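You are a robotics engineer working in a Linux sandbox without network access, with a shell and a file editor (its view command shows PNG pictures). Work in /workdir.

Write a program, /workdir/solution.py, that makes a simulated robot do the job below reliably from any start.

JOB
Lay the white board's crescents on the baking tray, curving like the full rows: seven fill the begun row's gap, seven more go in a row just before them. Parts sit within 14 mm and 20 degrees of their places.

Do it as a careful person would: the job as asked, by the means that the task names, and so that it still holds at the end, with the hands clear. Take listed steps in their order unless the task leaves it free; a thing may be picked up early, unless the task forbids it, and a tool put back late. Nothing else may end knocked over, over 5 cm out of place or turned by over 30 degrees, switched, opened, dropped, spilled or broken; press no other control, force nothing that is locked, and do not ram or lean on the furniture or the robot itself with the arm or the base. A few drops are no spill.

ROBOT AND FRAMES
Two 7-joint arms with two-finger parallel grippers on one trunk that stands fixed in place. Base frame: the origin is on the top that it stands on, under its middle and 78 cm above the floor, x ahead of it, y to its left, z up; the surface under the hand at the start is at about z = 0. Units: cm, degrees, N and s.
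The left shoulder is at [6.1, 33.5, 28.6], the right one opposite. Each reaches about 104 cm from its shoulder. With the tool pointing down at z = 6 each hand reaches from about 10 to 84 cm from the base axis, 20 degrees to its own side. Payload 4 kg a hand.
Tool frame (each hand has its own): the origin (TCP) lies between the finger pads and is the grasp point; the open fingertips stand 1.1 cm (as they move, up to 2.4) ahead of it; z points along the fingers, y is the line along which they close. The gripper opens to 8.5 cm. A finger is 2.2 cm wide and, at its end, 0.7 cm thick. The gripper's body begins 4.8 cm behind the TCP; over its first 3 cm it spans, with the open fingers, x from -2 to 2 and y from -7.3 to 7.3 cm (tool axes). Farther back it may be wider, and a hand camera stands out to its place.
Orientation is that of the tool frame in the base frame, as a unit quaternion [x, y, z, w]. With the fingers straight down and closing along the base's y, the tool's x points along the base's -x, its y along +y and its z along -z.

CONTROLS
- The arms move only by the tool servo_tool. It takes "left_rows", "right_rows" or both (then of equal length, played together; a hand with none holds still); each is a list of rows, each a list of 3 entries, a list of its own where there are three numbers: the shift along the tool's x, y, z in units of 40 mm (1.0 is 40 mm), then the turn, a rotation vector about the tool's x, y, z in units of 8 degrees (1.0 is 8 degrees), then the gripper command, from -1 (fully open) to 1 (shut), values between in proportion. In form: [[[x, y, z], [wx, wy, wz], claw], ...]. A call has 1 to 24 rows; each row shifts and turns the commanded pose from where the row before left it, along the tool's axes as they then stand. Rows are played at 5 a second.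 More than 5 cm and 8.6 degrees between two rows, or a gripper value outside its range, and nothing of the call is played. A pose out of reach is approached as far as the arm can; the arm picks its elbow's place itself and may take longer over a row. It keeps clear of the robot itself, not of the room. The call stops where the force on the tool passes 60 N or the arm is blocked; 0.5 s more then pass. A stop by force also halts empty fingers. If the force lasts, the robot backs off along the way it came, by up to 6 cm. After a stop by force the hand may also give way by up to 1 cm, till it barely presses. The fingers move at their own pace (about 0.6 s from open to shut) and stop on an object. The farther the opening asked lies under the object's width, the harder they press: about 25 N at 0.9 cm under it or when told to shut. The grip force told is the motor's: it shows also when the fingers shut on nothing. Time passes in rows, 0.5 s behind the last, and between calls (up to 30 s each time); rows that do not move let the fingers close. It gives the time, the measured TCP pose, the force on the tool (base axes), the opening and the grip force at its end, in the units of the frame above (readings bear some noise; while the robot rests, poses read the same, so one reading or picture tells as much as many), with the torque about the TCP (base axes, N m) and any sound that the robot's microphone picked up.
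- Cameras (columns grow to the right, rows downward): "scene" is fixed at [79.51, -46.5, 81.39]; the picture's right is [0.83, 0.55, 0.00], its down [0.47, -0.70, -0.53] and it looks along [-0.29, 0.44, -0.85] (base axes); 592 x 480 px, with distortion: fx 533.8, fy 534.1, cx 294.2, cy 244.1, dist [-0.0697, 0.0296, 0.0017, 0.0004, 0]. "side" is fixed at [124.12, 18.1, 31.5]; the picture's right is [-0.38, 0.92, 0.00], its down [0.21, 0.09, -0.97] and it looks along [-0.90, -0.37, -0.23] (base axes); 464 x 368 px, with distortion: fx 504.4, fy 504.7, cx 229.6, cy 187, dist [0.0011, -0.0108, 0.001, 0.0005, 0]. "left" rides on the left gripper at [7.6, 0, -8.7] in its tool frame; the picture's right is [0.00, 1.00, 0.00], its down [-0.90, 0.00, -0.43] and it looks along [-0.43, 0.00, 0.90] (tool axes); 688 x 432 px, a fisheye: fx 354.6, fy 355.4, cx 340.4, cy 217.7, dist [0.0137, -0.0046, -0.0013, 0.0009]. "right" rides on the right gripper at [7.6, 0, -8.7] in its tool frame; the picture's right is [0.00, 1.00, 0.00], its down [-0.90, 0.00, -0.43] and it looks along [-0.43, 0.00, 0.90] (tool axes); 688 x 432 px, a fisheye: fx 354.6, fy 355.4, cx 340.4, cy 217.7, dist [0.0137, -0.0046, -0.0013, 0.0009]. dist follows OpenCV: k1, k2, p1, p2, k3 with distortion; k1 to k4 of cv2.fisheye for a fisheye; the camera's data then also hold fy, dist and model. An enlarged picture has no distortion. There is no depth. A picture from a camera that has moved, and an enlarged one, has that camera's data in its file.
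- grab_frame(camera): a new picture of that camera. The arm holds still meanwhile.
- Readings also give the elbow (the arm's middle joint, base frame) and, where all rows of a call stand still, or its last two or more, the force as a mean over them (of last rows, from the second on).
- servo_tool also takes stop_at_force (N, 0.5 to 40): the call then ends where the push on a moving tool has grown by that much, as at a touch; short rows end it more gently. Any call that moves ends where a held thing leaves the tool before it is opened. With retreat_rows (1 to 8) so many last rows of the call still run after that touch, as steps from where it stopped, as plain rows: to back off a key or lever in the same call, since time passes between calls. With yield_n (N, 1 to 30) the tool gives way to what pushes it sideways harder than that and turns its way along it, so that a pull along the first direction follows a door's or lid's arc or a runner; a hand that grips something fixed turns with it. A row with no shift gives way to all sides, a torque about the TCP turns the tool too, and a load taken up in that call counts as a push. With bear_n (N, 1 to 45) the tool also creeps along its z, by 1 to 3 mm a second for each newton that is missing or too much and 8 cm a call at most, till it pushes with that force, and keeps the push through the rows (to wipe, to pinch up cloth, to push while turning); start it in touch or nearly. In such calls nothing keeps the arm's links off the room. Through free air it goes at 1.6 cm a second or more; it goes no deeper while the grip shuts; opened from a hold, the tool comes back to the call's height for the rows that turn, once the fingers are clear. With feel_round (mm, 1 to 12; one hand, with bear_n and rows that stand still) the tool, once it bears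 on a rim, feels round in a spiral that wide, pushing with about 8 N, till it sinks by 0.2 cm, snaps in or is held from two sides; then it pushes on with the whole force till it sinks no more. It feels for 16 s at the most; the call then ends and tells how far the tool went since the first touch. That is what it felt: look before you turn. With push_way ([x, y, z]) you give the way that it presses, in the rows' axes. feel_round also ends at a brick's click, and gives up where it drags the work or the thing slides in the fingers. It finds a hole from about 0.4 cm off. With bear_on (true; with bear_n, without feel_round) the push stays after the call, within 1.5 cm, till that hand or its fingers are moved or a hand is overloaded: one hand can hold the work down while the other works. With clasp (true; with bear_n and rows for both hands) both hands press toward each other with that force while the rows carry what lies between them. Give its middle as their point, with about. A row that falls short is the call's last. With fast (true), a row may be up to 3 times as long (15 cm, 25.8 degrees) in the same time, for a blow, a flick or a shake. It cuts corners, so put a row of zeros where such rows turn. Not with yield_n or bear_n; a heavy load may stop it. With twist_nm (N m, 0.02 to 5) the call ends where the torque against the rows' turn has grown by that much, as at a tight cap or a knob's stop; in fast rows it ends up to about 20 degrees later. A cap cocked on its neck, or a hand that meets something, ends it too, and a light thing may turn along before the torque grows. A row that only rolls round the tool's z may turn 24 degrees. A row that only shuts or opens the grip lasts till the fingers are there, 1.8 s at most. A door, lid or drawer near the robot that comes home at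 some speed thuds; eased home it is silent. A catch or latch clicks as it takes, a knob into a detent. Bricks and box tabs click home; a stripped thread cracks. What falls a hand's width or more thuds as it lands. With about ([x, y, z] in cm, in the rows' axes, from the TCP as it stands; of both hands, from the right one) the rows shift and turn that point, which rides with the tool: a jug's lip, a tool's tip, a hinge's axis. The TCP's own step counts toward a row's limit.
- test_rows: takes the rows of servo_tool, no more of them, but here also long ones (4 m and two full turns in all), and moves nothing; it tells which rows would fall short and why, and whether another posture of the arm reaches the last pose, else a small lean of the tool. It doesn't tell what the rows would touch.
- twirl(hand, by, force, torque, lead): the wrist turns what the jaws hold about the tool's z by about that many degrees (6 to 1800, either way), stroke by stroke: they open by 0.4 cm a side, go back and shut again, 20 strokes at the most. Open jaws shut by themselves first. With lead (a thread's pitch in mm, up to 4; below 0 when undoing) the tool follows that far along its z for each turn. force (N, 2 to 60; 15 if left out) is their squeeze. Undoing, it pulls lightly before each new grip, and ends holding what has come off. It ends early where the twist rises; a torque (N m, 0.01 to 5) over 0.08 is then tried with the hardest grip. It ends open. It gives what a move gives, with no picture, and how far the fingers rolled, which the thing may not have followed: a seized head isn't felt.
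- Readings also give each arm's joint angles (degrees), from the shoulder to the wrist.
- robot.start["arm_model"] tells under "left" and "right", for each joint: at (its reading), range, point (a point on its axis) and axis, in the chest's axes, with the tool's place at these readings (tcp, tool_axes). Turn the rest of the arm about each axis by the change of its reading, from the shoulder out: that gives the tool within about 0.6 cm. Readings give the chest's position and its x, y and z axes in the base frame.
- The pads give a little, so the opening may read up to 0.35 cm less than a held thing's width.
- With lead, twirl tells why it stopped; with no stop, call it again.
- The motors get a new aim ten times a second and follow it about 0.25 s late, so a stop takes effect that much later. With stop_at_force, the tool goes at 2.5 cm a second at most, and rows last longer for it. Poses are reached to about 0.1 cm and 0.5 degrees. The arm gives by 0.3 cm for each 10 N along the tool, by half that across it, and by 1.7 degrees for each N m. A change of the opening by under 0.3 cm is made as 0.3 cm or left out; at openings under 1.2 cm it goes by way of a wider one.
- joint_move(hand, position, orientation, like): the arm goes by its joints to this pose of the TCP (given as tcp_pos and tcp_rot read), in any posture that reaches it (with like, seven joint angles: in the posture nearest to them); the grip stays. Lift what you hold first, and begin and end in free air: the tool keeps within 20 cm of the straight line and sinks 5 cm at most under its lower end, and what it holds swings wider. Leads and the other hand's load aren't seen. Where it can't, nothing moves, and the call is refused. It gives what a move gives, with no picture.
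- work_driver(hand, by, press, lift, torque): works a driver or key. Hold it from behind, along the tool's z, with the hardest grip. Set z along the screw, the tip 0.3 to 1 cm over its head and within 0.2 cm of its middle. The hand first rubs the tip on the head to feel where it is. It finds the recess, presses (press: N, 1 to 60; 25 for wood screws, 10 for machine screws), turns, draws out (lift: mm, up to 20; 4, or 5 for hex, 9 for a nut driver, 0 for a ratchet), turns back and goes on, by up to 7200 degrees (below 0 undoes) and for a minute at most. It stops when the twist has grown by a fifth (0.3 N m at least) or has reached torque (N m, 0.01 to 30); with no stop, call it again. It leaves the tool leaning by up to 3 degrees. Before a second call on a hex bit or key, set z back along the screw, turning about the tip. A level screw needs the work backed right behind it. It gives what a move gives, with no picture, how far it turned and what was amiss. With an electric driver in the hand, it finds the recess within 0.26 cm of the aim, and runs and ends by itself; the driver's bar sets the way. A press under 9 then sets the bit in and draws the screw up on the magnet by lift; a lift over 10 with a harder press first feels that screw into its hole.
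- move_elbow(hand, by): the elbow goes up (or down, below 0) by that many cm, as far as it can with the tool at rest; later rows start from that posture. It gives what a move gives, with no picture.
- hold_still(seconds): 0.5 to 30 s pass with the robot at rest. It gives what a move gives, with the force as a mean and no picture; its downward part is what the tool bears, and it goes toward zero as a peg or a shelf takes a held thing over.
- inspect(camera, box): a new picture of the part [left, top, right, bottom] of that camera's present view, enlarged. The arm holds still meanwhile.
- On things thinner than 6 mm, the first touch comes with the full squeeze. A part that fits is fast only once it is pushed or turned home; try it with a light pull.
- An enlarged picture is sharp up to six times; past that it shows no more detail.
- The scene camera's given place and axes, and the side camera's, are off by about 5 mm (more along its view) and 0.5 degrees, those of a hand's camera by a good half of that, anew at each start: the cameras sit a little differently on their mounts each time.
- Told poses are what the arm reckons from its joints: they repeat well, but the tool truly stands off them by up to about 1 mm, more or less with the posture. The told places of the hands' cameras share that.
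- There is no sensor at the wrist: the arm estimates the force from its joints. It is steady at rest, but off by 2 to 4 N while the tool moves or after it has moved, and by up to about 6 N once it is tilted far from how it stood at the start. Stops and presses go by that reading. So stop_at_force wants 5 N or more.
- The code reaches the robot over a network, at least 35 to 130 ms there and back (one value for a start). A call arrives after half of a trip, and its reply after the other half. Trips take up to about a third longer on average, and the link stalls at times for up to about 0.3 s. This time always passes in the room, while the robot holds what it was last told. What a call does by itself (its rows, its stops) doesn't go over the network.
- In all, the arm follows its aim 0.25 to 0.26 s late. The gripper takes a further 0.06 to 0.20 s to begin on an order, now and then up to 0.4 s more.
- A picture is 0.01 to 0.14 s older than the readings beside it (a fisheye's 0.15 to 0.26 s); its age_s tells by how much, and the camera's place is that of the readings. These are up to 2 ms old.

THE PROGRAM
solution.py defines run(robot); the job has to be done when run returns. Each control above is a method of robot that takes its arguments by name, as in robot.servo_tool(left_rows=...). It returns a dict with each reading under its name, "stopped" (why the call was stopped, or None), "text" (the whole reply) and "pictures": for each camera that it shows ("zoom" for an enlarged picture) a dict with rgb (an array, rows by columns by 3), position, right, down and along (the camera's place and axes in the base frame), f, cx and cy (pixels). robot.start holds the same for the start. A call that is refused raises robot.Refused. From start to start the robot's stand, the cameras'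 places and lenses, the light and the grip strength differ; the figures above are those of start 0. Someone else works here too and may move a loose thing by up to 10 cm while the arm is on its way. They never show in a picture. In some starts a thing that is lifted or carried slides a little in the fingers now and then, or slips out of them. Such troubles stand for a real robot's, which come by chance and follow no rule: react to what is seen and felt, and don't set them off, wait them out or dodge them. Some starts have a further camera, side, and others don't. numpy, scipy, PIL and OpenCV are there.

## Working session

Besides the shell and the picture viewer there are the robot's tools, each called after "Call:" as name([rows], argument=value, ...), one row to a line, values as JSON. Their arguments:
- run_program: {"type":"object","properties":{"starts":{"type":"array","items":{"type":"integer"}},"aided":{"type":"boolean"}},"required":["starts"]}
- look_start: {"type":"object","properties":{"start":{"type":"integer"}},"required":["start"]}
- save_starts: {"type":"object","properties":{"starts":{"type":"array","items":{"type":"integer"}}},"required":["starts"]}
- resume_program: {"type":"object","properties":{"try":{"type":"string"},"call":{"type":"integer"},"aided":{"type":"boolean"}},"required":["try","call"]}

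Start 0 reads:
time_s: 0.0
left_tcp_pos: [44.55, 11.44, 25.91]
left_tcp_rot: [0.0, 1.0, 0.0, 0.0]
left_contact_force: [0.0, 0.0, 0.0]
left_moment: [0.0, 0.0, 0.0]
left_finger_gap: 8.51
left_gripper_force: 0.0
left_joint angles: [7.6, 23.7, -31.3, 89.4, 12.9, 70.5, 138.9]
left_elbow: [22.62, 31.4, 67.2]
right_tcp_pos: [47.19, -26.98, 28.38]
right_tcp_rot: [0.001, 1.0, 0.0, 0.0]
right_contact_force: [0.0, 0.0, 0.0]
right_moment: [0.0, 0.0, 0.0]
right_finger_gap: 8.51
right_gripper_force: 0.0
right_joint angles: [-38.2, 39.3, -82.8, 90.2, 39.1, 85.2, 133.6]
right_elbow: [25.9, -50.09, 61.5]
chest position: [-0.0, -0.01, 28.59]
chest axes: [[1.0, 0.0, 0.0], [0.0, 1.0, 0.0], [0.0, 0.0, 1.0]]
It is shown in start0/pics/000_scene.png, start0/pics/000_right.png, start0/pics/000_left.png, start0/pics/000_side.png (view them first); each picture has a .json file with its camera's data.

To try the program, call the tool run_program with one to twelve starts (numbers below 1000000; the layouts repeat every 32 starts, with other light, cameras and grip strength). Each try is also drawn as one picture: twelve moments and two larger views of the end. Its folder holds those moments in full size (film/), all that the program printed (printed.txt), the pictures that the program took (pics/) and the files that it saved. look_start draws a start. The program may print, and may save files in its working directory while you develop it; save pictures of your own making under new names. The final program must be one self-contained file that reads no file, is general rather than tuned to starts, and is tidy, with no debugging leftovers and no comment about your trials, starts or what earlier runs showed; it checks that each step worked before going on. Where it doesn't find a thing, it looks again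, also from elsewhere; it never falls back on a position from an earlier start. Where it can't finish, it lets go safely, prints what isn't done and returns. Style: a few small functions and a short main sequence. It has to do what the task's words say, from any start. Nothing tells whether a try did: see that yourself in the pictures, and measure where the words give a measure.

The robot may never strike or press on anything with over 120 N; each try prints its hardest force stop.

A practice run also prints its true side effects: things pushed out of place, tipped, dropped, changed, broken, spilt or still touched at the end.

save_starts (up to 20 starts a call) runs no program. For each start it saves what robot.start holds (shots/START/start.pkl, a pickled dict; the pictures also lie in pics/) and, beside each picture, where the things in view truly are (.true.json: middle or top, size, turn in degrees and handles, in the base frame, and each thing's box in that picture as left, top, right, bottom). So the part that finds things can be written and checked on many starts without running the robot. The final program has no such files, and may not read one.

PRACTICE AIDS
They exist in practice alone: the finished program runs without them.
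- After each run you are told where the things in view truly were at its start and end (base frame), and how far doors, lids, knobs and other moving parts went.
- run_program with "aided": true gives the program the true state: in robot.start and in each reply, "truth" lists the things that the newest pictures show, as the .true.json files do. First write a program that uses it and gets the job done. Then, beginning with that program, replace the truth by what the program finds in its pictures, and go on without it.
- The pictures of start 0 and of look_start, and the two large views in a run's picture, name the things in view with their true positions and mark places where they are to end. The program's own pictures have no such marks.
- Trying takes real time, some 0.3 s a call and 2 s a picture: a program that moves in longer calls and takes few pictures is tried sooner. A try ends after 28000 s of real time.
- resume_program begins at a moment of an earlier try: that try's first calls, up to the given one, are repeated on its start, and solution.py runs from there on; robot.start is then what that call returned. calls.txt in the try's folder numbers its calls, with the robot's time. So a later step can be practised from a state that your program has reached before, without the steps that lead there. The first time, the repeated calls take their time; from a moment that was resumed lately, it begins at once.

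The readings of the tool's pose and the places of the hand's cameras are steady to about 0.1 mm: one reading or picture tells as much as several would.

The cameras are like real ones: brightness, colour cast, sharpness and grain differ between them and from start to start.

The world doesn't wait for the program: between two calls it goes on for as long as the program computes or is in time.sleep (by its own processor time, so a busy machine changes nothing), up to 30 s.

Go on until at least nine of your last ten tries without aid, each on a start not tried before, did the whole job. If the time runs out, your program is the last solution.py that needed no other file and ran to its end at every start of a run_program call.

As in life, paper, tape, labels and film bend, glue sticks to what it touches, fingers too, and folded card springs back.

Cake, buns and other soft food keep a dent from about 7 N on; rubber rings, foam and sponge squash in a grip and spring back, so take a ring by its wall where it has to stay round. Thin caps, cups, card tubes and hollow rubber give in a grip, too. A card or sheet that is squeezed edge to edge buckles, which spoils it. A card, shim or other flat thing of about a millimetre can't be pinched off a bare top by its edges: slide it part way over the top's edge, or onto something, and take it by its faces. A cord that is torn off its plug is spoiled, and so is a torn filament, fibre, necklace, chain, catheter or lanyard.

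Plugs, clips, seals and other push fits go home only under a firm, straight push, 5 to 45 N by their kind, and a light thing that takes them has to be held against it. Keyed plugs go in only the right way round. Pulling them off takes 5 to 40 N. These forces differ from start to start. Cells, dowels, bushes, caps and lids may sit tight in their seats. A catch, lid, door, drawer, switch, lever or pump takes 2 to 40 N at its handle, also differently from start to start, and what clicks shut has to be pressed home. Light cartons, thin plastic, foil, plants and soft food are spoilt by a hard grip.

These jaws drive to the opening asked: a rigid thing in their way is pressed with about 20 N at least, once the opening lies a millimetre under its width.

```bash
cd /workdir; ls -laR . | head -50; cat start0/pics/*.json; nproc; free -g; python3 -c "import cv2, scipy, numpy, sys; print(cv2.__version__, scipy.__version__, numpy.__version__, sys.version)"
```

```text
.:
total 16
drwxr-xr-x  4 agent agent 4096 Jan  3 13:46 .
drwxr-xr-x 22 root  root  4096 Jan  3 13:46 ..
drwxr-xr-x  2 agent agent 4096 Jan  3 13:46 pics
drwxr-xr-x  3 agent agent 4096 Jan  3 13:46 start0

./pics:
total 8
drwxr-xr-x 2 agent agent 4096 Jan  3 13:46 .
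drwxr-xr-x 4 agent agent 4096 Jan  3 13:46 ..

./start0:
total 12
drwxr-xr-x 3 agent agent 4096 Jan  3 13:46 .
drwxr-xr-x 4 agent agent 4096 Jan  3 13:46 ..
drwxr-xr-x 2 agent agent 4096 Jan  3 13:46 pics

./start0/pics:
total 1572
drwxr-xr-x 2 agent agent   4096 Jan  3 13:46 .
drwxr-xr-x 3 agent agent   4096 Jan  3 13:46 ..
-rw-r--r-- 1 agent agent    271 Jan  1  1970 000_left.json
-rw-r--r-- 1 agent agent 398891 Jan  1  1970 000_left.png
-rw-r--r-- 1 agent agent    272 Jan  1  1970 000_right.json
-rw-r--r-- 1 agent agent 474797 Jan  1  1970 000_right.png
-rw-r--r-- 1 agent agent    269 Jan  1  1970 000_scene.json
-rw-r--r-- 1 agent agent 441675 Jan  1  1970 000_scene.png
-rw-r--r-- 1 agent agent    271 Jan  1  1970 000_side.json
-rw-r--r-- 1 agent agent 265757 Jan  1  1970 000_side.png
{"position": [36.89, 11.43, 34.61], "right": [-0.0002, 1.0, -0.0011], "down": [0.9022, 0.0006, 0.4314], "along": [0.4314, -0.0009, -0.9022], "f": 354.6, "cx": 340.4, "cy": 217.7, "fy": 355.4, "dist": [0.0137, -0.0046, -0.0013, 0.0009], "model": "fisheye", "age_s": 0.199}{"position": [39.46, -27.02, 37.07], "right": [0.0006, 1.0, -0.0003], "down": [0.9024, -0.0005, 0.4309], "along": [0.4309, -0.0005, -0.9024], "f": 354.6, "cx": 340.4, "cy": 217.7, "fy": 355.4, "dist": [0.0137, -0.0046, -0.0013, 0.0009], "model": "fisheye", "age_s": 0.238}{"position": [79.51, -46.5, 81.39], "right": [0.833, 0.5532, 0.0], "down": [0.4681, -0.7049, -0.533], "along": [-0.2948, 0.444, -0.8461], "f": 533.8, "cx": 294.2, "cy": 244.1, "fy": 534.1, "dist": [-0.0697, 0.0296, 0.0017, 0.0004, 0], "model": "radial", "age_s": 0.085}{"position": [124.12, 18.1, 31.5], "right": [-0.3845, 0.9231, 0.0], "down": [0.2107, 0.0878, -0.9736], "along": [-0.8987, -0.3744, -0.2283], "f": 504.4, "cx": 229.6, "cy": 187.0, "fy": 504.7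, "dist": [0.0011, -0.0108, 0.001, 0.0005, 0], "model": "radial", "age_s": 0.069}2
               total        used        free      shared  buff/cache   available
Mem:               3           0           3           0           0           3
Swap:              0           0           0
4.12.0 1.16.1 2.3.5 3.13.15 (main, Aug  5 2026, 12:25:43) [GCC 15.3.0]
```

View /workdir/start0/pics/000_scene.png

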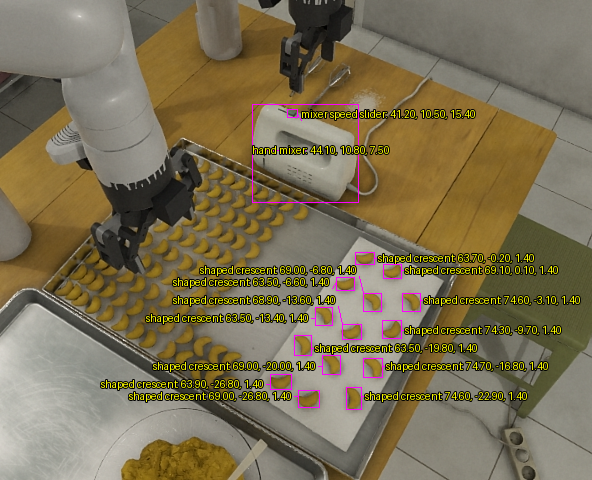

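View /workdir/start0/pics/000_right.png

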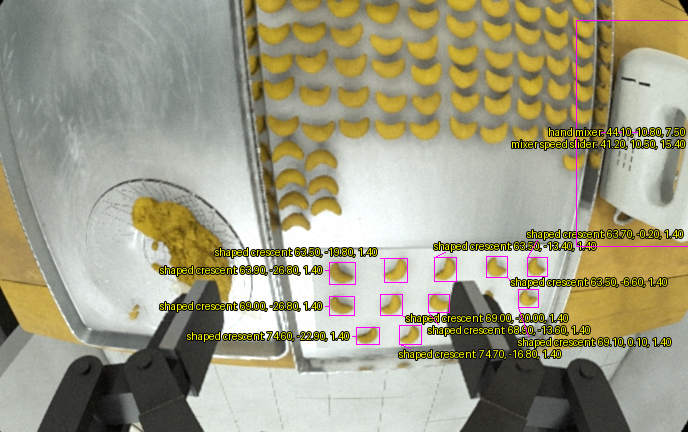

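View /workdir/start0/pics/000_left.png

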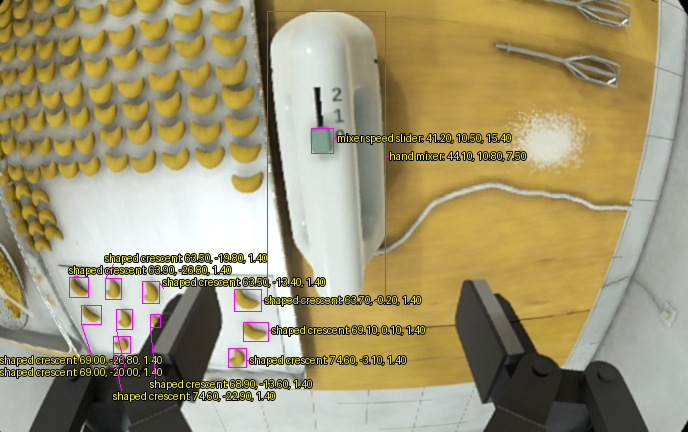

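View /workdir/start0/pics/000_side.png

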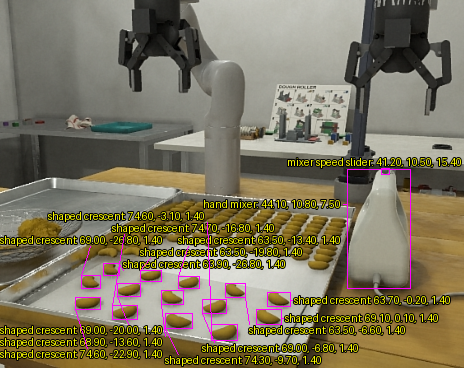

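Call:
save_starts(starts=[0,1,2,3,4,5,6,7,8,9,10,11,12,13,14,15])

```text
shots/0: start.pkl, pics/000_scene.true.json, pics/000_right.true.json, pics/000_left.true.json, pics/000_side.true.json
shots/1: start.pkl, pics/000_scene.true.json, pics/000_right.true.json, pics/000_left.true.json, pics/000_side.true.json
shots/2: start.pkl, pics/000_scene.true.json, pics/000_right.true.json, pics/000_left.true.json, pics/000_side.true.json
shots/3: start.pkl, pics/000_scene.true.json, pics/000_right.true.json, pics/000_left.true.json, pics/000_side.true.json
shots/4: start.pkl, pics/000_scene.true.json, pics/000_right.true.json, pics/000_left.true.json, pics/000_side.true.json
shots/5: start.pkl, pics/000_scene.true.json, pics/000_right.true.json, pics/000_left.true.json, pics/000_side.true.json
shots/6: start.pkl, pics/000_scene.true.json, pics/000_right.true.json, pics/000_left.true.json, pics/000_side.true.json
shots/7: start.pkl, pics/000_scene.true.json, pics/000_right.true.json, pics/000_left.true.json, pics/000_side.true.json
shots/8: start.pkl, pics/000_scene.true.json, pics/000_right.true.json, pics/000_left.true.json, pics/000_side.true.json
shots/9: start.pkl, pics/000_scene.true.json, pics/000_right.true.json, pics/000_left.true.json, pics/000_side.true.json
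shots/10: start.pkl, pics/000_scene.true.json, pics/000_right.true.json, pics/000_left.true.json, pics/000_side.true.json
shots/11: start.pkl, pics/000_scene.true.json, pics/000_right.true.json, pics/000_left.true.json, pics/000_side.true.json
shots/12: start.pkl, pics/000_scene.true.json, pics/000_right.true.json, pics/000_left.true.json, pics/000_side.true.json
shots/13: start.pkl, pics/000_scene.true.json, pics/000_right.true.json, pics/000_left.true.json, pics/000_side.true.json
shots/14: start.pkl, pics/000_scene.true.json, pics/000_right.true.json, pics/000_left.true.json, pics/000_side.true.json
shots/15: start.pkl, pics/000_scene.true.json, pics/000_right.true.json, pics/000_left.true.json, pics/000_side.true.json
```

Call:
look_start(start=1)

```text
time_s: 0.0
left_tcp_pos: [37.6, 1.27, 26.93]
left_tcp_rot: [-0.001, 1.0, 0.001, 0.0]
left_contact_force: [0.0, 0.0, 0.0]
left_moment: [0.0, 0.0, 0.0]
left_finger_gap: 8.53
left_gripper_force: 0.0
left_joint angles: [43.6, 21.0, -2.1, 87.5, 0.9, 71.5, 134.1]
left_elbow: [17.31, 23.02, 67.9]
right_tcp_pos: [41.82, -34.75, 25.79]
right_tcp_rot: [0.0, 1.0, 0.0, 0.0]
right_contact_force: [0.0, 0.0, 0.0]
right_moment: [0.0, 0.0, 0.0]
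right_finger_gap: 8.53
right_gripper_force: 0.0
right_joint angles: [57.5, 26.2, 85.9, 106.6, -27.4, 73.3, -143.7]
right_elbow: [17.18, -17.41, 66.1]
chest position: [0.0, -0.0, 28.58]
chest axes: [[1.0, 0.0003, 0.0], [-0.0003, 1.0, 0.0], [0.0, 0.0, 1.0]]
pictures: runs/002_start1/pics/000_scene.png, runs/002_start1/pics/000_right.png, runs/002_start1/pics/000_left.png, runs/002_start1/pics/000_side.png
```

```bash
cd /workdir; ls -R shots/0 runs; cat shots/0/pics/000_scene.true.json; echo; python3 -c "
import pickle
d=pickle.load(open('shots/0/start.pkl','rb'))
for k,v in d.items():
    if k=='pictures':
        for c,p in v.items(): print(c,{a:(b.shape if a=='rgb' else b) for a,b in p.items()})
    else: print(k,repr(v))
"
```

```text
runs:
002_start1

runs/002_start1:
pics

runs/002_start1/pics:
000_left.json
000_left.png
000_right.json
000_right.png
000_scene.json
000_scene.png
000_side.json
000_side.png

shots/0:
pics
start.pkl

shots/0/pics:
000_left.json
000_left.png
000_left.true.json
000_right.json
000_right.png
000_right.true.json
000_scene.json
000_scene.png
000_scene.true.json
000_side.json
000_side.png
000_side.true.json
{"time_s": 0.0, "things": [{"name": "shaped crescent", "centre": [63.9, -26.8, 1.4], "size": [3.3, 2.3, 1.2], "yaw": 38.0, "tilt": 0, "foot_top_z": [0.8, 2.0], "box": [270, 374, 291, 389]}, {"name": "shaped crescent", "centre": [63.5, -19.8, 1.4], "size": [3.3, 2.3, 1.2], "yaw": 138.0, "tilt": 0, "foot_top_z": [0.8, 2.0], "box": [294, 335, 311, 355]}, {"name": "shaped crescent", "centre": [63.5, -13.4, 1.4], "size": [3.3, 2.3, 1.2], "yaw": 150.0, "tilt": 0, "foot_top_z": [0.8, 2.0], "box": [315, 307, 332, 325]}, {"name": "shaped crescent", "centre": [63.5, -6.6, 1.4], "size": [3.3, 2.3, 1.2], "yaw": 42.0, "tilt": 0, "foot_top_z": [0.8, 2.0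], "box": [336, 277, 354, 290]}, {"name": "shaped crescent", "centre": [63.7, -0.2, 1.4], "size": [3.3, 2.3, 1.2], "yaw": 42.0, "tilt": 0, "foot_top_z": [0.8, 2.0], "box": [355, 252, 374, 264]}, {"name": "shaped crescent", "centre": [69.0, -26.8, 1.4], "size": [3.3, 2.3, 1.2], "yaw": 46.0, "tilt": 0, "foot_top_z": [0.8, 2.0], "box": [298, 390, 319, 407]}, {"name": "shaped crescent", "centre": [69.0, -20.0, 1.4], "size": [3.3, 2.3, 1.2], "yaw": 143.0, "tilt": 0, "foot_top_z": [0.8, 2.0], "box": [322, 355, 340, 374]}, {"name": "shaped crescent", "centre": [68.9, -13.6, 1.4], "size": [3.3, 2.3, 1.2], "yaw": 52.0, "tilt": 0, "foot_top_z": [0.8, 2.0], "box": [342, 324, 361, 339]}, {"name": "shaped crescent", "centre": [69.0, -6.8, 1.4], "size": [3.3, 2.3, 1.2], "yaw": 150.0, "tilt": 0, "foot_top_z": [0.8, 2.0], "box": [363, 293, 381, 311]}, {"name": "shaped crescent", "centre": [69.1, 0.1, 1.4], "size": [3.3, 2.3, 1.2], "yaw": 52.0, "tilt": 0, "foot_top_z": [0.8, 2.0], "box": [383, 264, 401, 278]}, {"name": "shaped crescent", "centre": [74.6, -22.9, 1.4], "size": [3.3, 2.3, 1.2], "yaw": 122.0, "tilt": 0, "foot_top_z": [0.8, 2.0], "box": [346, 387, 361, 409]}, {"name": "shaped crescent", "centre": [74.7, -16.8, 1.4], "size": [3.3, 2.3, 1.2], "yaw": 146.0, "tilt": 0, "foot_top_z": [0.8, 2.0], "box": [363, 358, 382, 377]}, {"name": "shaped crescent", "centre": [74.3, -9.7, 1.4], "size": [3.3, 2.3, 1.2], "yaw": 69.0, "tilt": 0, "foot_top_z": [0.8, 2.0], "box": [382, 320, 401, 338]}, {"name": "shaped crescent", "centre": [74.6, -3.1, 1.4], "size": [3.3, 2.3, 1.2], "yaw": 144.0, "tilt": 0, "foot_top_z": [0.8, 2.0], "box": [402, 293, 420, 311]}, {"name": "mixer speed slider", "centre": [41.2, 10.5, 15.4], "moves": "slides", "axis": [-1.0, -0.08, 0.0], "now": 0.0, "shut_open": [0.0,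 2.4], "box": [287, 109, 297, 117]}, {"name": "hand mixer", "centre": [44.1, 10.8, 7.5], "size": [8.6, 22.4, 15.0], "yaw": 94.0, "tilt": 0, "foot_top_z": [0.0, 15.0], "handles": [[44.6, 10.8, 13.4]], "box": [252, 104, 358, 202]}]}
stopped None
text 'time_s: 0.0\nleft_tcp_pos: [44.55, 11.44, 25.91]\nleft_tcp_rot: [0.0, 1.0, 0.0, 0.0]\nleft_contact_force: [0.0, 0.0, 0.0]\nleft_moment: [0.0, 0.0, 0.0]\nleft_finger_gap: 8.51\nleft_gripper_force: 0.0\nleft_joint angles: [7.6, 23.7, -31.3, 89.4, 12.9, 70.5, 138.9]\nleft_elbow: [22.62, 31.4, 67.2]\nright_tcp_pos: [47.19, -26.98, 28.38]\nright_tcp_rot: [0.001, 1.0, 0.0, 0.0]\nright_contact_force: [0.0, 0.0, 0.0]\nright_moment: [0.0, 0.0, 0.0]\nright_finger_gap: 8.51\nright_gripper_force: 0.0\nright_joint angles: [-38.2, 39.3, -82.8, 90.2, 39.1, 85.2, 133.6]\nright_elbow: [25.9, -50.09, 61.5]\nchest position: [-0.0, -0.01, 28.59]\nchest axes: [[1.0, 0.0, 0.0], [0.0, 1.0, 0.0], [0.0, 0.0, 1.0]]'
time_s 0.0
left_tcp_pos [44.55, 11.44, 25.91]
left_tcp_rot [0.0, 1.0, 0.0, 0.0]
left_contact_force [0.0, 0.0, 0.0]
left_moment [0.0, 0.0, 0.0]
left_finger_gap 8.51
left_gripper_force 0.0
left_joint angles [7.6, 23.7, -31.3, 89.4, 12.9, 70.5, 138.9]
left_elbow [22.62, 31.4, 67.2]
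right_tcp_pos [47.19, -26.98, 28.38]
right_tcp_rot [0.001, 1.0, 0.0, 0.0]
right_contact_force [0.0, 0.0, 0.0]
right_moment [0.0, 0.0, 0.0]
right_finger_gap 8.51
right_gripper_force 0.0
right_joint angles [-38.2, 39.3, -82.8, 90.2, 39.1, 85.2, 133.6]
right_elbow [25.9, -50.09, 61.5]
chest position [-0.0, -0.01, 28.59]
chest axes [[1.0, 0.0, 0.0], [0.0, 1.0, 0.0], [0.0, 0.0, 1.0]]
scene {'position': array([ 79.51, -46.5 ,  81.39]), 'right': array([0.833 , 0.5532, 0.    ]), 'down': array([ 0.4681, -0.7049, -0.533 ]), 'along': array([-0.2948,  0.444 , -0.8461]), 'f': 533.8, 'cx': 294.2, 'cy': 244.1, 'fy': 534.1, 'dist': array([-0.0697,  0.0296,  0.0017,  0.0004,  0.    ]), 'model': 'radial', 'age_s': 0.085, 'rgb': (480, 592, 3)}
right {'position': array([ 39.46, -27.02,  37.07]), 'right': array([ 6.e-04,  1.e+00, -3.e-04]), 'down': array([ 9.024e-01, -5.000e-04,  4.309e-01]), 'along': array([ 4.309e-01, -5.000e-04, -9.024e-01]), 'f': 354.6, 'cx': 340.4, 'cy': 217.7, 'fy': 355.4, 'dist': array([ 0.0137, -0.0046, -0.0013,  0.0009]), 'model': 'fisheye', 'age_s': 0.238, 'rgb': (432, 688, 3)}
left {'position': array([36.89, 11.43, 34.61]), 'right': array([-2.0e-04,  1.0e+00, -1.1e-03]), 'down': array([9.022e-01, 6.000e-04, 4.314e-01]), 'along': array([ 4.314e-01, -9.000e-04, -9.022e-01]), 'f': 354.6, 'cx': 340.4, 'cy': 217.7, 'fy': 355.4, 'dist': array([ 0.0137, -0.0046, -0.0013,  0.0009]), 'model': 'fisheye', 'age_s': 0.199, 'rgb': (432, 688, 3)}
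side {'position': array([124.12,  18.1 ,  31.5 ]), 'right': array([-0.3845,  0.9231,  0.    ]), 'down': array([ 0.2107,  0.0878, -0.9736]), 'along': array([-0.8987, -0.3744, -0.2283]), 'f': 504.4, 'cx': 229.6, 'cy': 187.0, 'fy': 504.7, 'dist': array([ 0.0011, -0.0108,  0.001 ,  0.0005,  0.    ]), 'model': 'radial', 'age_s': 0.069, 'rgb': (368, 464, 3)}
arm_model {'left': {'at': [7.61, 23.75, -31.32, 89.37, 12.86, 70.47, 138.95], 'range': [[-175.0, 175.0], [-126.0, 126.0], [-175.0, 175.0], [2.0, 145.0], [-175.0, 175.0], [-117.0, 117.0], [-175.0, 175.0]], 'point': [[6.0, 33.0, -12.83], [6.07, 33.53, 0.0], [14.55, 33.04, 19.26], [22.58, 31.42, 38.65], [37.02, 18.01, 31.82], [44.53, 11.44, 28.29], [44.53, 11.43, 11.54]], 'axis': [[0.0, 0.0, -1.0], [0.1324, 0.9912, 0.0], [0.3992, -0.0533, 0.9153], [0.5847, 0.7838, -0.2093], [0.7106, -0.6193, -0.3339], [0.6571, 0.7538, 0.0005], [0.0007, 0.0001, -1.0]], 'slides': [False, False, False, False, False, False, False], 'tcp': [44.54, 11.43, -2.66], 'tool_axes': [[-1.0, 0.0005, -0.0007], [0.0005, 1.0, 0.0001], [0.0007, 0.0001, -1.0]]}, 'right': {'at': [-38.23, 39.34, -82.78, 90.2, 39.11, 85.24, 133.62], 'range': [[-175.0, 175.0], [-126.0, 126.0], [-175.0, 175.0], [2.0, 145.0], [-175.0, 175.0], [-117.0, 117.0], [-175.0, 175.0]], 'point': [[6.0, -33.0, -12.83], [5.67, -33.42, 0.0], [15.75, -42.18, 16.27], [25.89, -50.06, 32.95], [39.91, -34.68, 31.63], [47.19, -27.03, 30.75], [47.18, -27.01, 14.01]], 'axis': [[0.0, 0.0, 1.0], [0.6188, 0.7855, 0.0], [-0.498, 0.3923, -0.7734], [-0.5249, 0.5735, 0.6289], [-0.6885, -0.7205, 0.0824], [-0.723, 0.6909, 0.0003], [-0.0001, -0.0006, 1.0]], 'slides': [False, False, False, False, False, False, False], 'tcp': [47.18, -27.0, -0.2], 'tool_axes': [[-1.0, 0.0014, -0.0001], [0.0014, 1.0, 0.0006], [0.0001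, 0.0006, -1.0]]}}
```

Call:
save_starts(starts=[16,17,18,19,20,21,22,23,24,25,26,27,28,29,30,31])

```text
shots/16: start.pkl, pics/000_scene.true.json, pics/000_right.true.json, pics/000_left.true.json, pics/000_side.true.json
shots/17: start.pkl, pics/000_scene.true.json, pics/000_right.true.json, pics/000_left.true.json, pics/000_side.true.json
shots/18: start.pkl, pics/000_scene.true.json, pics/000_right.true.json, pics/000_left.true.json, pics/000_side.true.json
shots/19: start.pkl, pics/000_scene.true.json, pics/000_right.true.json, pics/000_left.true.json, pics/000_side.true.json
shots/20: start.pkl, pics/000_scene.true.json, pics/000_right.true.json, pics/000_left.true.json, pics/000_side.true.json
shots/21: start.pkl, pics/000_scene.true.json, pics/000_right.true.json, pics/000_left.true.json, pics/000_side.true.json
shots/22: start.pkl, pics/000_scene.true.json, pics/000_right.true.json, pics/000_left.true.json, pics/000_side.true.json
shots/23: start.pkl, pics/000_scene.true.json, pics/000_right.true.json, pics/000_left.true.json, pics/000_side.true.json
shots/24: start.pkl, pics/000_scene.true.json, pics/000_right.true.json, pics/000_left.true.json, pics/000_side.true.json
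shots/25: start.pkl, pics/000_scene.true.json, pics/000_right.true.json, pics/000_left.true.json, pics/000_side.true.json
shots/26: start.pkl, pics/000_scene.true.json, pics/000_right.true.json, pics/000_left.true.json, pics/000_side.true.json
shots/27: start.pkl, pics/000_scene.true.json, pics/000_right.true.json, pics/000_left.true.json, pics/000_side.true.json
shots/28: start.pkl, pics/000_scene.true.json, pics/000_right.true.json, pics/000_left.true.json, pics/000_side.true.json
shots/29: start.pkl, pics/000_scene.true.json, pics/000_right.true.json, pics/000_left.true.json, pics/000_side.true.json
shots/30: start.pkl, pics/000_scene.true.json, pics/000_right.true.json, pics/000_left.true.json, pics/000_side.true.json
shots/31: start.pkl, pics/000_scene.true.json, pics/000_right.true.json, pics/000_left.true.json, pics/000_side.true.json
```

View /workdir/runs/002_start1/pics/000_scene.png

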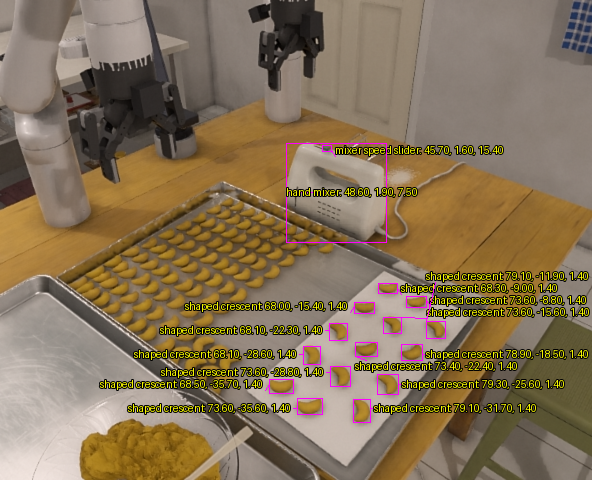

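```bash
cd /workdir; mkdir -p dev; cat > dev/sheet.py <<'E'
import pickle, numpy as np, cv2, json
for cam in ['scene','right']:
  for part in range(2):
    ims=[]
    for s in range(part*16,part*16+16):
        d=pickle.load(open(f'shots/{s}/start.pkl','rb'))
        im=cv2.resize(d['pictures'][cam]['rgb'],(480,360 if cam=='scene' else 300),interpolation=cv2.INTER_AREA)
        im=im.copy();cv2.putText(im,str(s),(5,25),0,0.9,(255,0,0),2)
        ims.append(im)
    sh=np.vstack([np.hstack(ims[i*4:i*4+4]) for i in range(4)])
    cv2.imwrite(f'dev/sheet_{cam}{part}.png',sh[...,::-1])
for s in range(32):
    d=pickle.load(open(f'shots/{s}/start.pkl','rb'))
    t=json.load(open(f'shots/{s}/pics/000_scene.true.json'))['things']
    c=np.array([x['centre'] for x in t if x['name']=='shaped crescent'])
    m=[x for x in t if x['name']=='hand mixer']
    print(s,len(c),c.min(0),c.max(0),m[0]['centre'] if m else None,m[0]['yaw'] if m else None,d['left_tcp_pos'],d['right_tcp_pos'],list(d['pictures']),set(tuple(x['size']) for x in t if x['name']=='shaped crescent'), set(x['name'] for x in t)-{'shaped crescent','hand mixer','mixer speed slider'})
E
python3 dev/sheet.py
```

```text
0 14 [ 63.5 -26.8   1.4] [74.7  0.1  1.4] [44.1, 10.8, 7.5] 94.0 [44.55, 11.44, 25.91] [47.19, -26.98, 28.38] ['scene', 'right', 'left', 'side'] {(3.3, 2.3, 1.2)} set()
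1 14 [ 68.  -35.7   1.4] [79.3 -8.8  1.4] [48.6, 1.9, 7.5] 95.0 [37.6, 1.27, 26.93] [41.82, -34.75, 25.79] ['scene', 'right', 'left', 'side'] {(3.3, 2.3, 1.2)} set()
2 14 [ 58.5 -20.2   1.4] [69.9  6.6  1.4] [39.6, 17.8, 7.5] 93.0 [44.59, 11.23, 23.53] [48.87, -23.82, 29.51] ['scene', 'right', 'left', 'side'] {(3.3, 2.3, 1.2)} set()
3 14 [ 62.4 -13.6   1.4] [74.3 13.2  1.4] [44.6, 25.2, 7.5] 91.0 [43.81, 13.98, 25.21] [42.96, -16.38, 32.44] ['scene', 'right', 'left', 'side'] {(3.3, 2.3, 1.2)} set()
4 14 [ 65.2 -28.6   1.4] [76.9 -1.7  1.4] [46.9, 9.9, 7.5] 92.0 [44.54, 11.58, 29.33] [46.23, -28.61, 28.53] ['scene', 'right', 'left', 'side'] {(3.3, 2.3, 1.2)} set()
5 14 [ 57.4 -31.2   1.4] [69.1 -4.3  1.4] None None [54.25, 3.12, 32.0] [45.11, -37.34, 25.52] ['scene', 'right', 'left', 'side'] {(3.3, 2.3, 1.2)} {'dough crescent'}
6 14 [ 62.5 -25.3   1.4] [74.4  1.6  1.4] [44.7, 13.5, 7.5] 92.0 [43.62, 14.42, 32.25] [46.86, -27.62, 28.53] ['scene', 'right', 'left', 'side'] {(3.3, 2.3, 1.2)} set()
7 14 [ 58.9 -29.9   1.4] [71.3 -3.   1.4] [41.9, 9.4, 7.5] 90.0 [44.65, 10.99, 25.06] [53.73, -42.07, 24.39] ['scene', 'right', 'left', 'side'] {(3.3, 2.3, 1.2)} set()
8 14 [ 59.3 -41.    1.4] [ 72.6 -14.    1.4] [43.9, -0.8, 7.5] 88.0 [54.15, -4.0, 30.23] [41.13, -35.52, 30.7] ['scene', 'right', 'left', 'side'] {(3.3, 2.3, 1.2)} set()
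9 14 [ 63.3 -27.7   1.4] [74.9 -0.6  1.4] [43.2, 9.2, 7.5] 96.0 [44.26, 12.42, 27.74] [46.17, -28.76, 29.93] ['scene', 'right', 'left', 'side'] {(3.3, 2.3, 1.2)} set()
10 14 [ 56.3 -28.2   1.4] [67.8 -1.2  1.4] [36.4, 8.8, 7.5] 96.0 [45.74, 4.76, 23.89] [47.54, -39.77, 32.58] ['scene', 'right', 'left', 'side'] {(3.3, 2.3, 1.2)} set()
11 14 [ 60.1 -29.9   1.4] [72.8 -2.7  1.4] None None [54.06, 4.94, 32.07] [53.04, -38.13, 28.38] ['scene', 'right', 'left', 'side'] {(3.3, 2.3, 1.2)} {'dough crescent'}
12 14 [ 67.7 -34.2   1.4] [79.  -7.4  1.4] [48.6, 3.6, 7.5] 94.0 [53.86, 7.52, 31.57] [41.23, -35.52, 34.13] ['scene', 'right', 'left', 'side'] {(3.3, 2.3, 1.2)} set()
13 14 [ 62.8 -39.7   1.4] [ 76.2 -12.7   1.4] None None [54.29, -1.83, 30.29] [49.51, -56.78, 24.68] ['scene', 'right', 'left', 'side'] {(3.3, 2.3, 1.2)} {'dough lump'}
14 14 [ 61.4 -32.1   1.4] [74.  -5.2  1.4] [44.7, 7.4, 7.5] 90.0 [45.45, 6.99, 27.94] [51.47, -47.25, 27.11] ['scene', 'right', 'left', 'side'] {(3.3, 2.3, 1.2)} set()
15 14 [ 62.4 -22.8   1.4] [75.2  4.2  1.4] None None [43.8, 13.91, 32.12] [44.27, -31.58, 24.82] ['scene', 'right', 'left', 'side'] {(3.3, 2.3, 1.2)} {'dough crescent'}
16 14 [ 60.2 -16.1   1.4] [72.1 11.   1.4] [40.0, 20.6, 7.5] 97.0 [43.44, 14.97, 29.7] [48.67, -24.22, 26.2] ['scene', 'right', 'left', 'side'] {(3.3, 2.3, 1.2)} set()
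17 14 [ 58.2 -11.2   1.4] [69.7 15.8  1.4] [38.3, 25.9, 7.5] 96.0 [46.61, 27.94, 30.22] [43.34, -15.2, 30.77] ['scene', 'right', 'left', 'side'] {(3.3, 2.3, 1.2)} set()
18 14 [ 54.5 -28.4   1.4] [67.8 -1.1  1.4] None None [54.06, 5.22, 30.59] [44.77, -30.81, 28.58] ['scene', 'right', 'left', 'side'] {(3.3, 2.3, 1.2)} {'dough crescent'}
19 14 [ 57.2 -24.7   1.4] [69.4  2.4  1.4] None None [53.92, 6.7, 32.59] [47.68, -26.09, 31.42] ['scene', 'right', 'left', 'side'] {(3.3, 2.3, 1.2)} {'dough crescent'}
20 14 [ 67.1 -39.6   1.4] [ 79.6 -12.7   1.4] [50.2, -0.2, 7.5] 90.0 [54.24, 3.22, 27.87] [43.95, -44.74, 32.88] ['scene', 'right', 'left', 'side'] {(3.3, 2.3, 1.2)} set()
21 14 [52.7 -7.1  1.4] [75.7 17.8  1.4] None None [42.4, 17.82, 33.75] [53.81, -23.83, 24.62] ['scene', 'right', 'left', 'side'] {(3.3, 2.3, 1.2)} {'dough crescent'}
22 14 [ 59.6 -15.6   1.4] [72.9 11.7  1.4] [38.9, 19.7, 7.5] 101.0 [44.13, 13.05, 34.07] [47.07, -27.16, 34.12] ['scene', 'right', 'left', 'side'] {(3.3, 2.3, 1.2)} set()
23 14 [ 59.  -43.7   1.4] [ 72.4 -16.6   1.4] [43.8, -3.4, 7.5] 88.0 [37.3, -5.02, 26.05] [48.19, -57.81, 24.04] ['scene', 'right', 'left', 'side'] {(3.3, 2.3, 1.2)} set()
24 14 [ 65.7 -36.9   1.4] [ 78.3 -10.    1.4] None None [54.33, -0.31, 33.57] [53.43, -46.24, 27.38] ['scene', 'right', 'left', 'side'] {(3.3, 2.3, 1.2)} {'dough crescent'}
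25 14 [ 65.9 -34.5   1.4] [77.4 -7.7  1.4] [47.2, 3.6, 7.5] 93.0 [54.18, 4.01, 28.43] [40.81, -35.79, 27.21] ['scene', 'right', 'left', 'side'] {(3.3, 2.3, 1.2)} set()
26 14 [ 61.2 -37.6   1.4] [ 73.9 -10.6   1.4] None None [53.99, 5.95, 31.78] [47.74, -44.86, 28.35] ['scene', 'right', 'left', 'side'] {(3.3, 2.3, 1.2)} {'dough crescent'}
27 14 [ 62.2 -13.9   1.4] [75.3 13.1  1.4] [46.3, 26.0, 7.5] 89.0 [48.15, 25.1, 27.51] [48.23, -24.97, 26.41] ['scene', 'right', 'left', 'side'] {(3.3, 2.3, 1.2)} set()
28 14 [ 61.4 -20.7   1.4] [73.1  6.1  1.4] [43.3, 17.9, 7.5] 92.0 [43.07, 16.09, 26.57] [52.57, -31.34, 24.01] ['scene', 'right', 'left', 'side'] {(3.3, 2.3, 1.2)} set()
29 14 [ 61.  -40.1   1.4] [ 74.1 -13.2   1.4] None None [37.54, -1.83, 33.28] [46.23, -49.59, 25.51] ['scene', 'right', 'left', 'side'] {(3.3, 2.3, 1.2)} {'dough crescent'}
30 14 [ 63.4 -12.9   1.4] [76.6 14.1  1.4] [47.7, 27.1, 7.5] 88.0 [53.59, 25.84, 26.71] [48.6, -24.34, 30.74] ['scene', 'right', 'left', 'side'] {(3.3, 2.3, 1.2)} set()
31 14 [ 60.7 -18.3   1.4] [72.1  8.6  1.4] [42.0, 19.8, 7.5] 93.0 [42.4, 17.83, 25.31] [49.08, -23.57, 27.61] ['scene', 'right', 'left', 'side'] {(3.3, 2.3, 1.2)} set()
```

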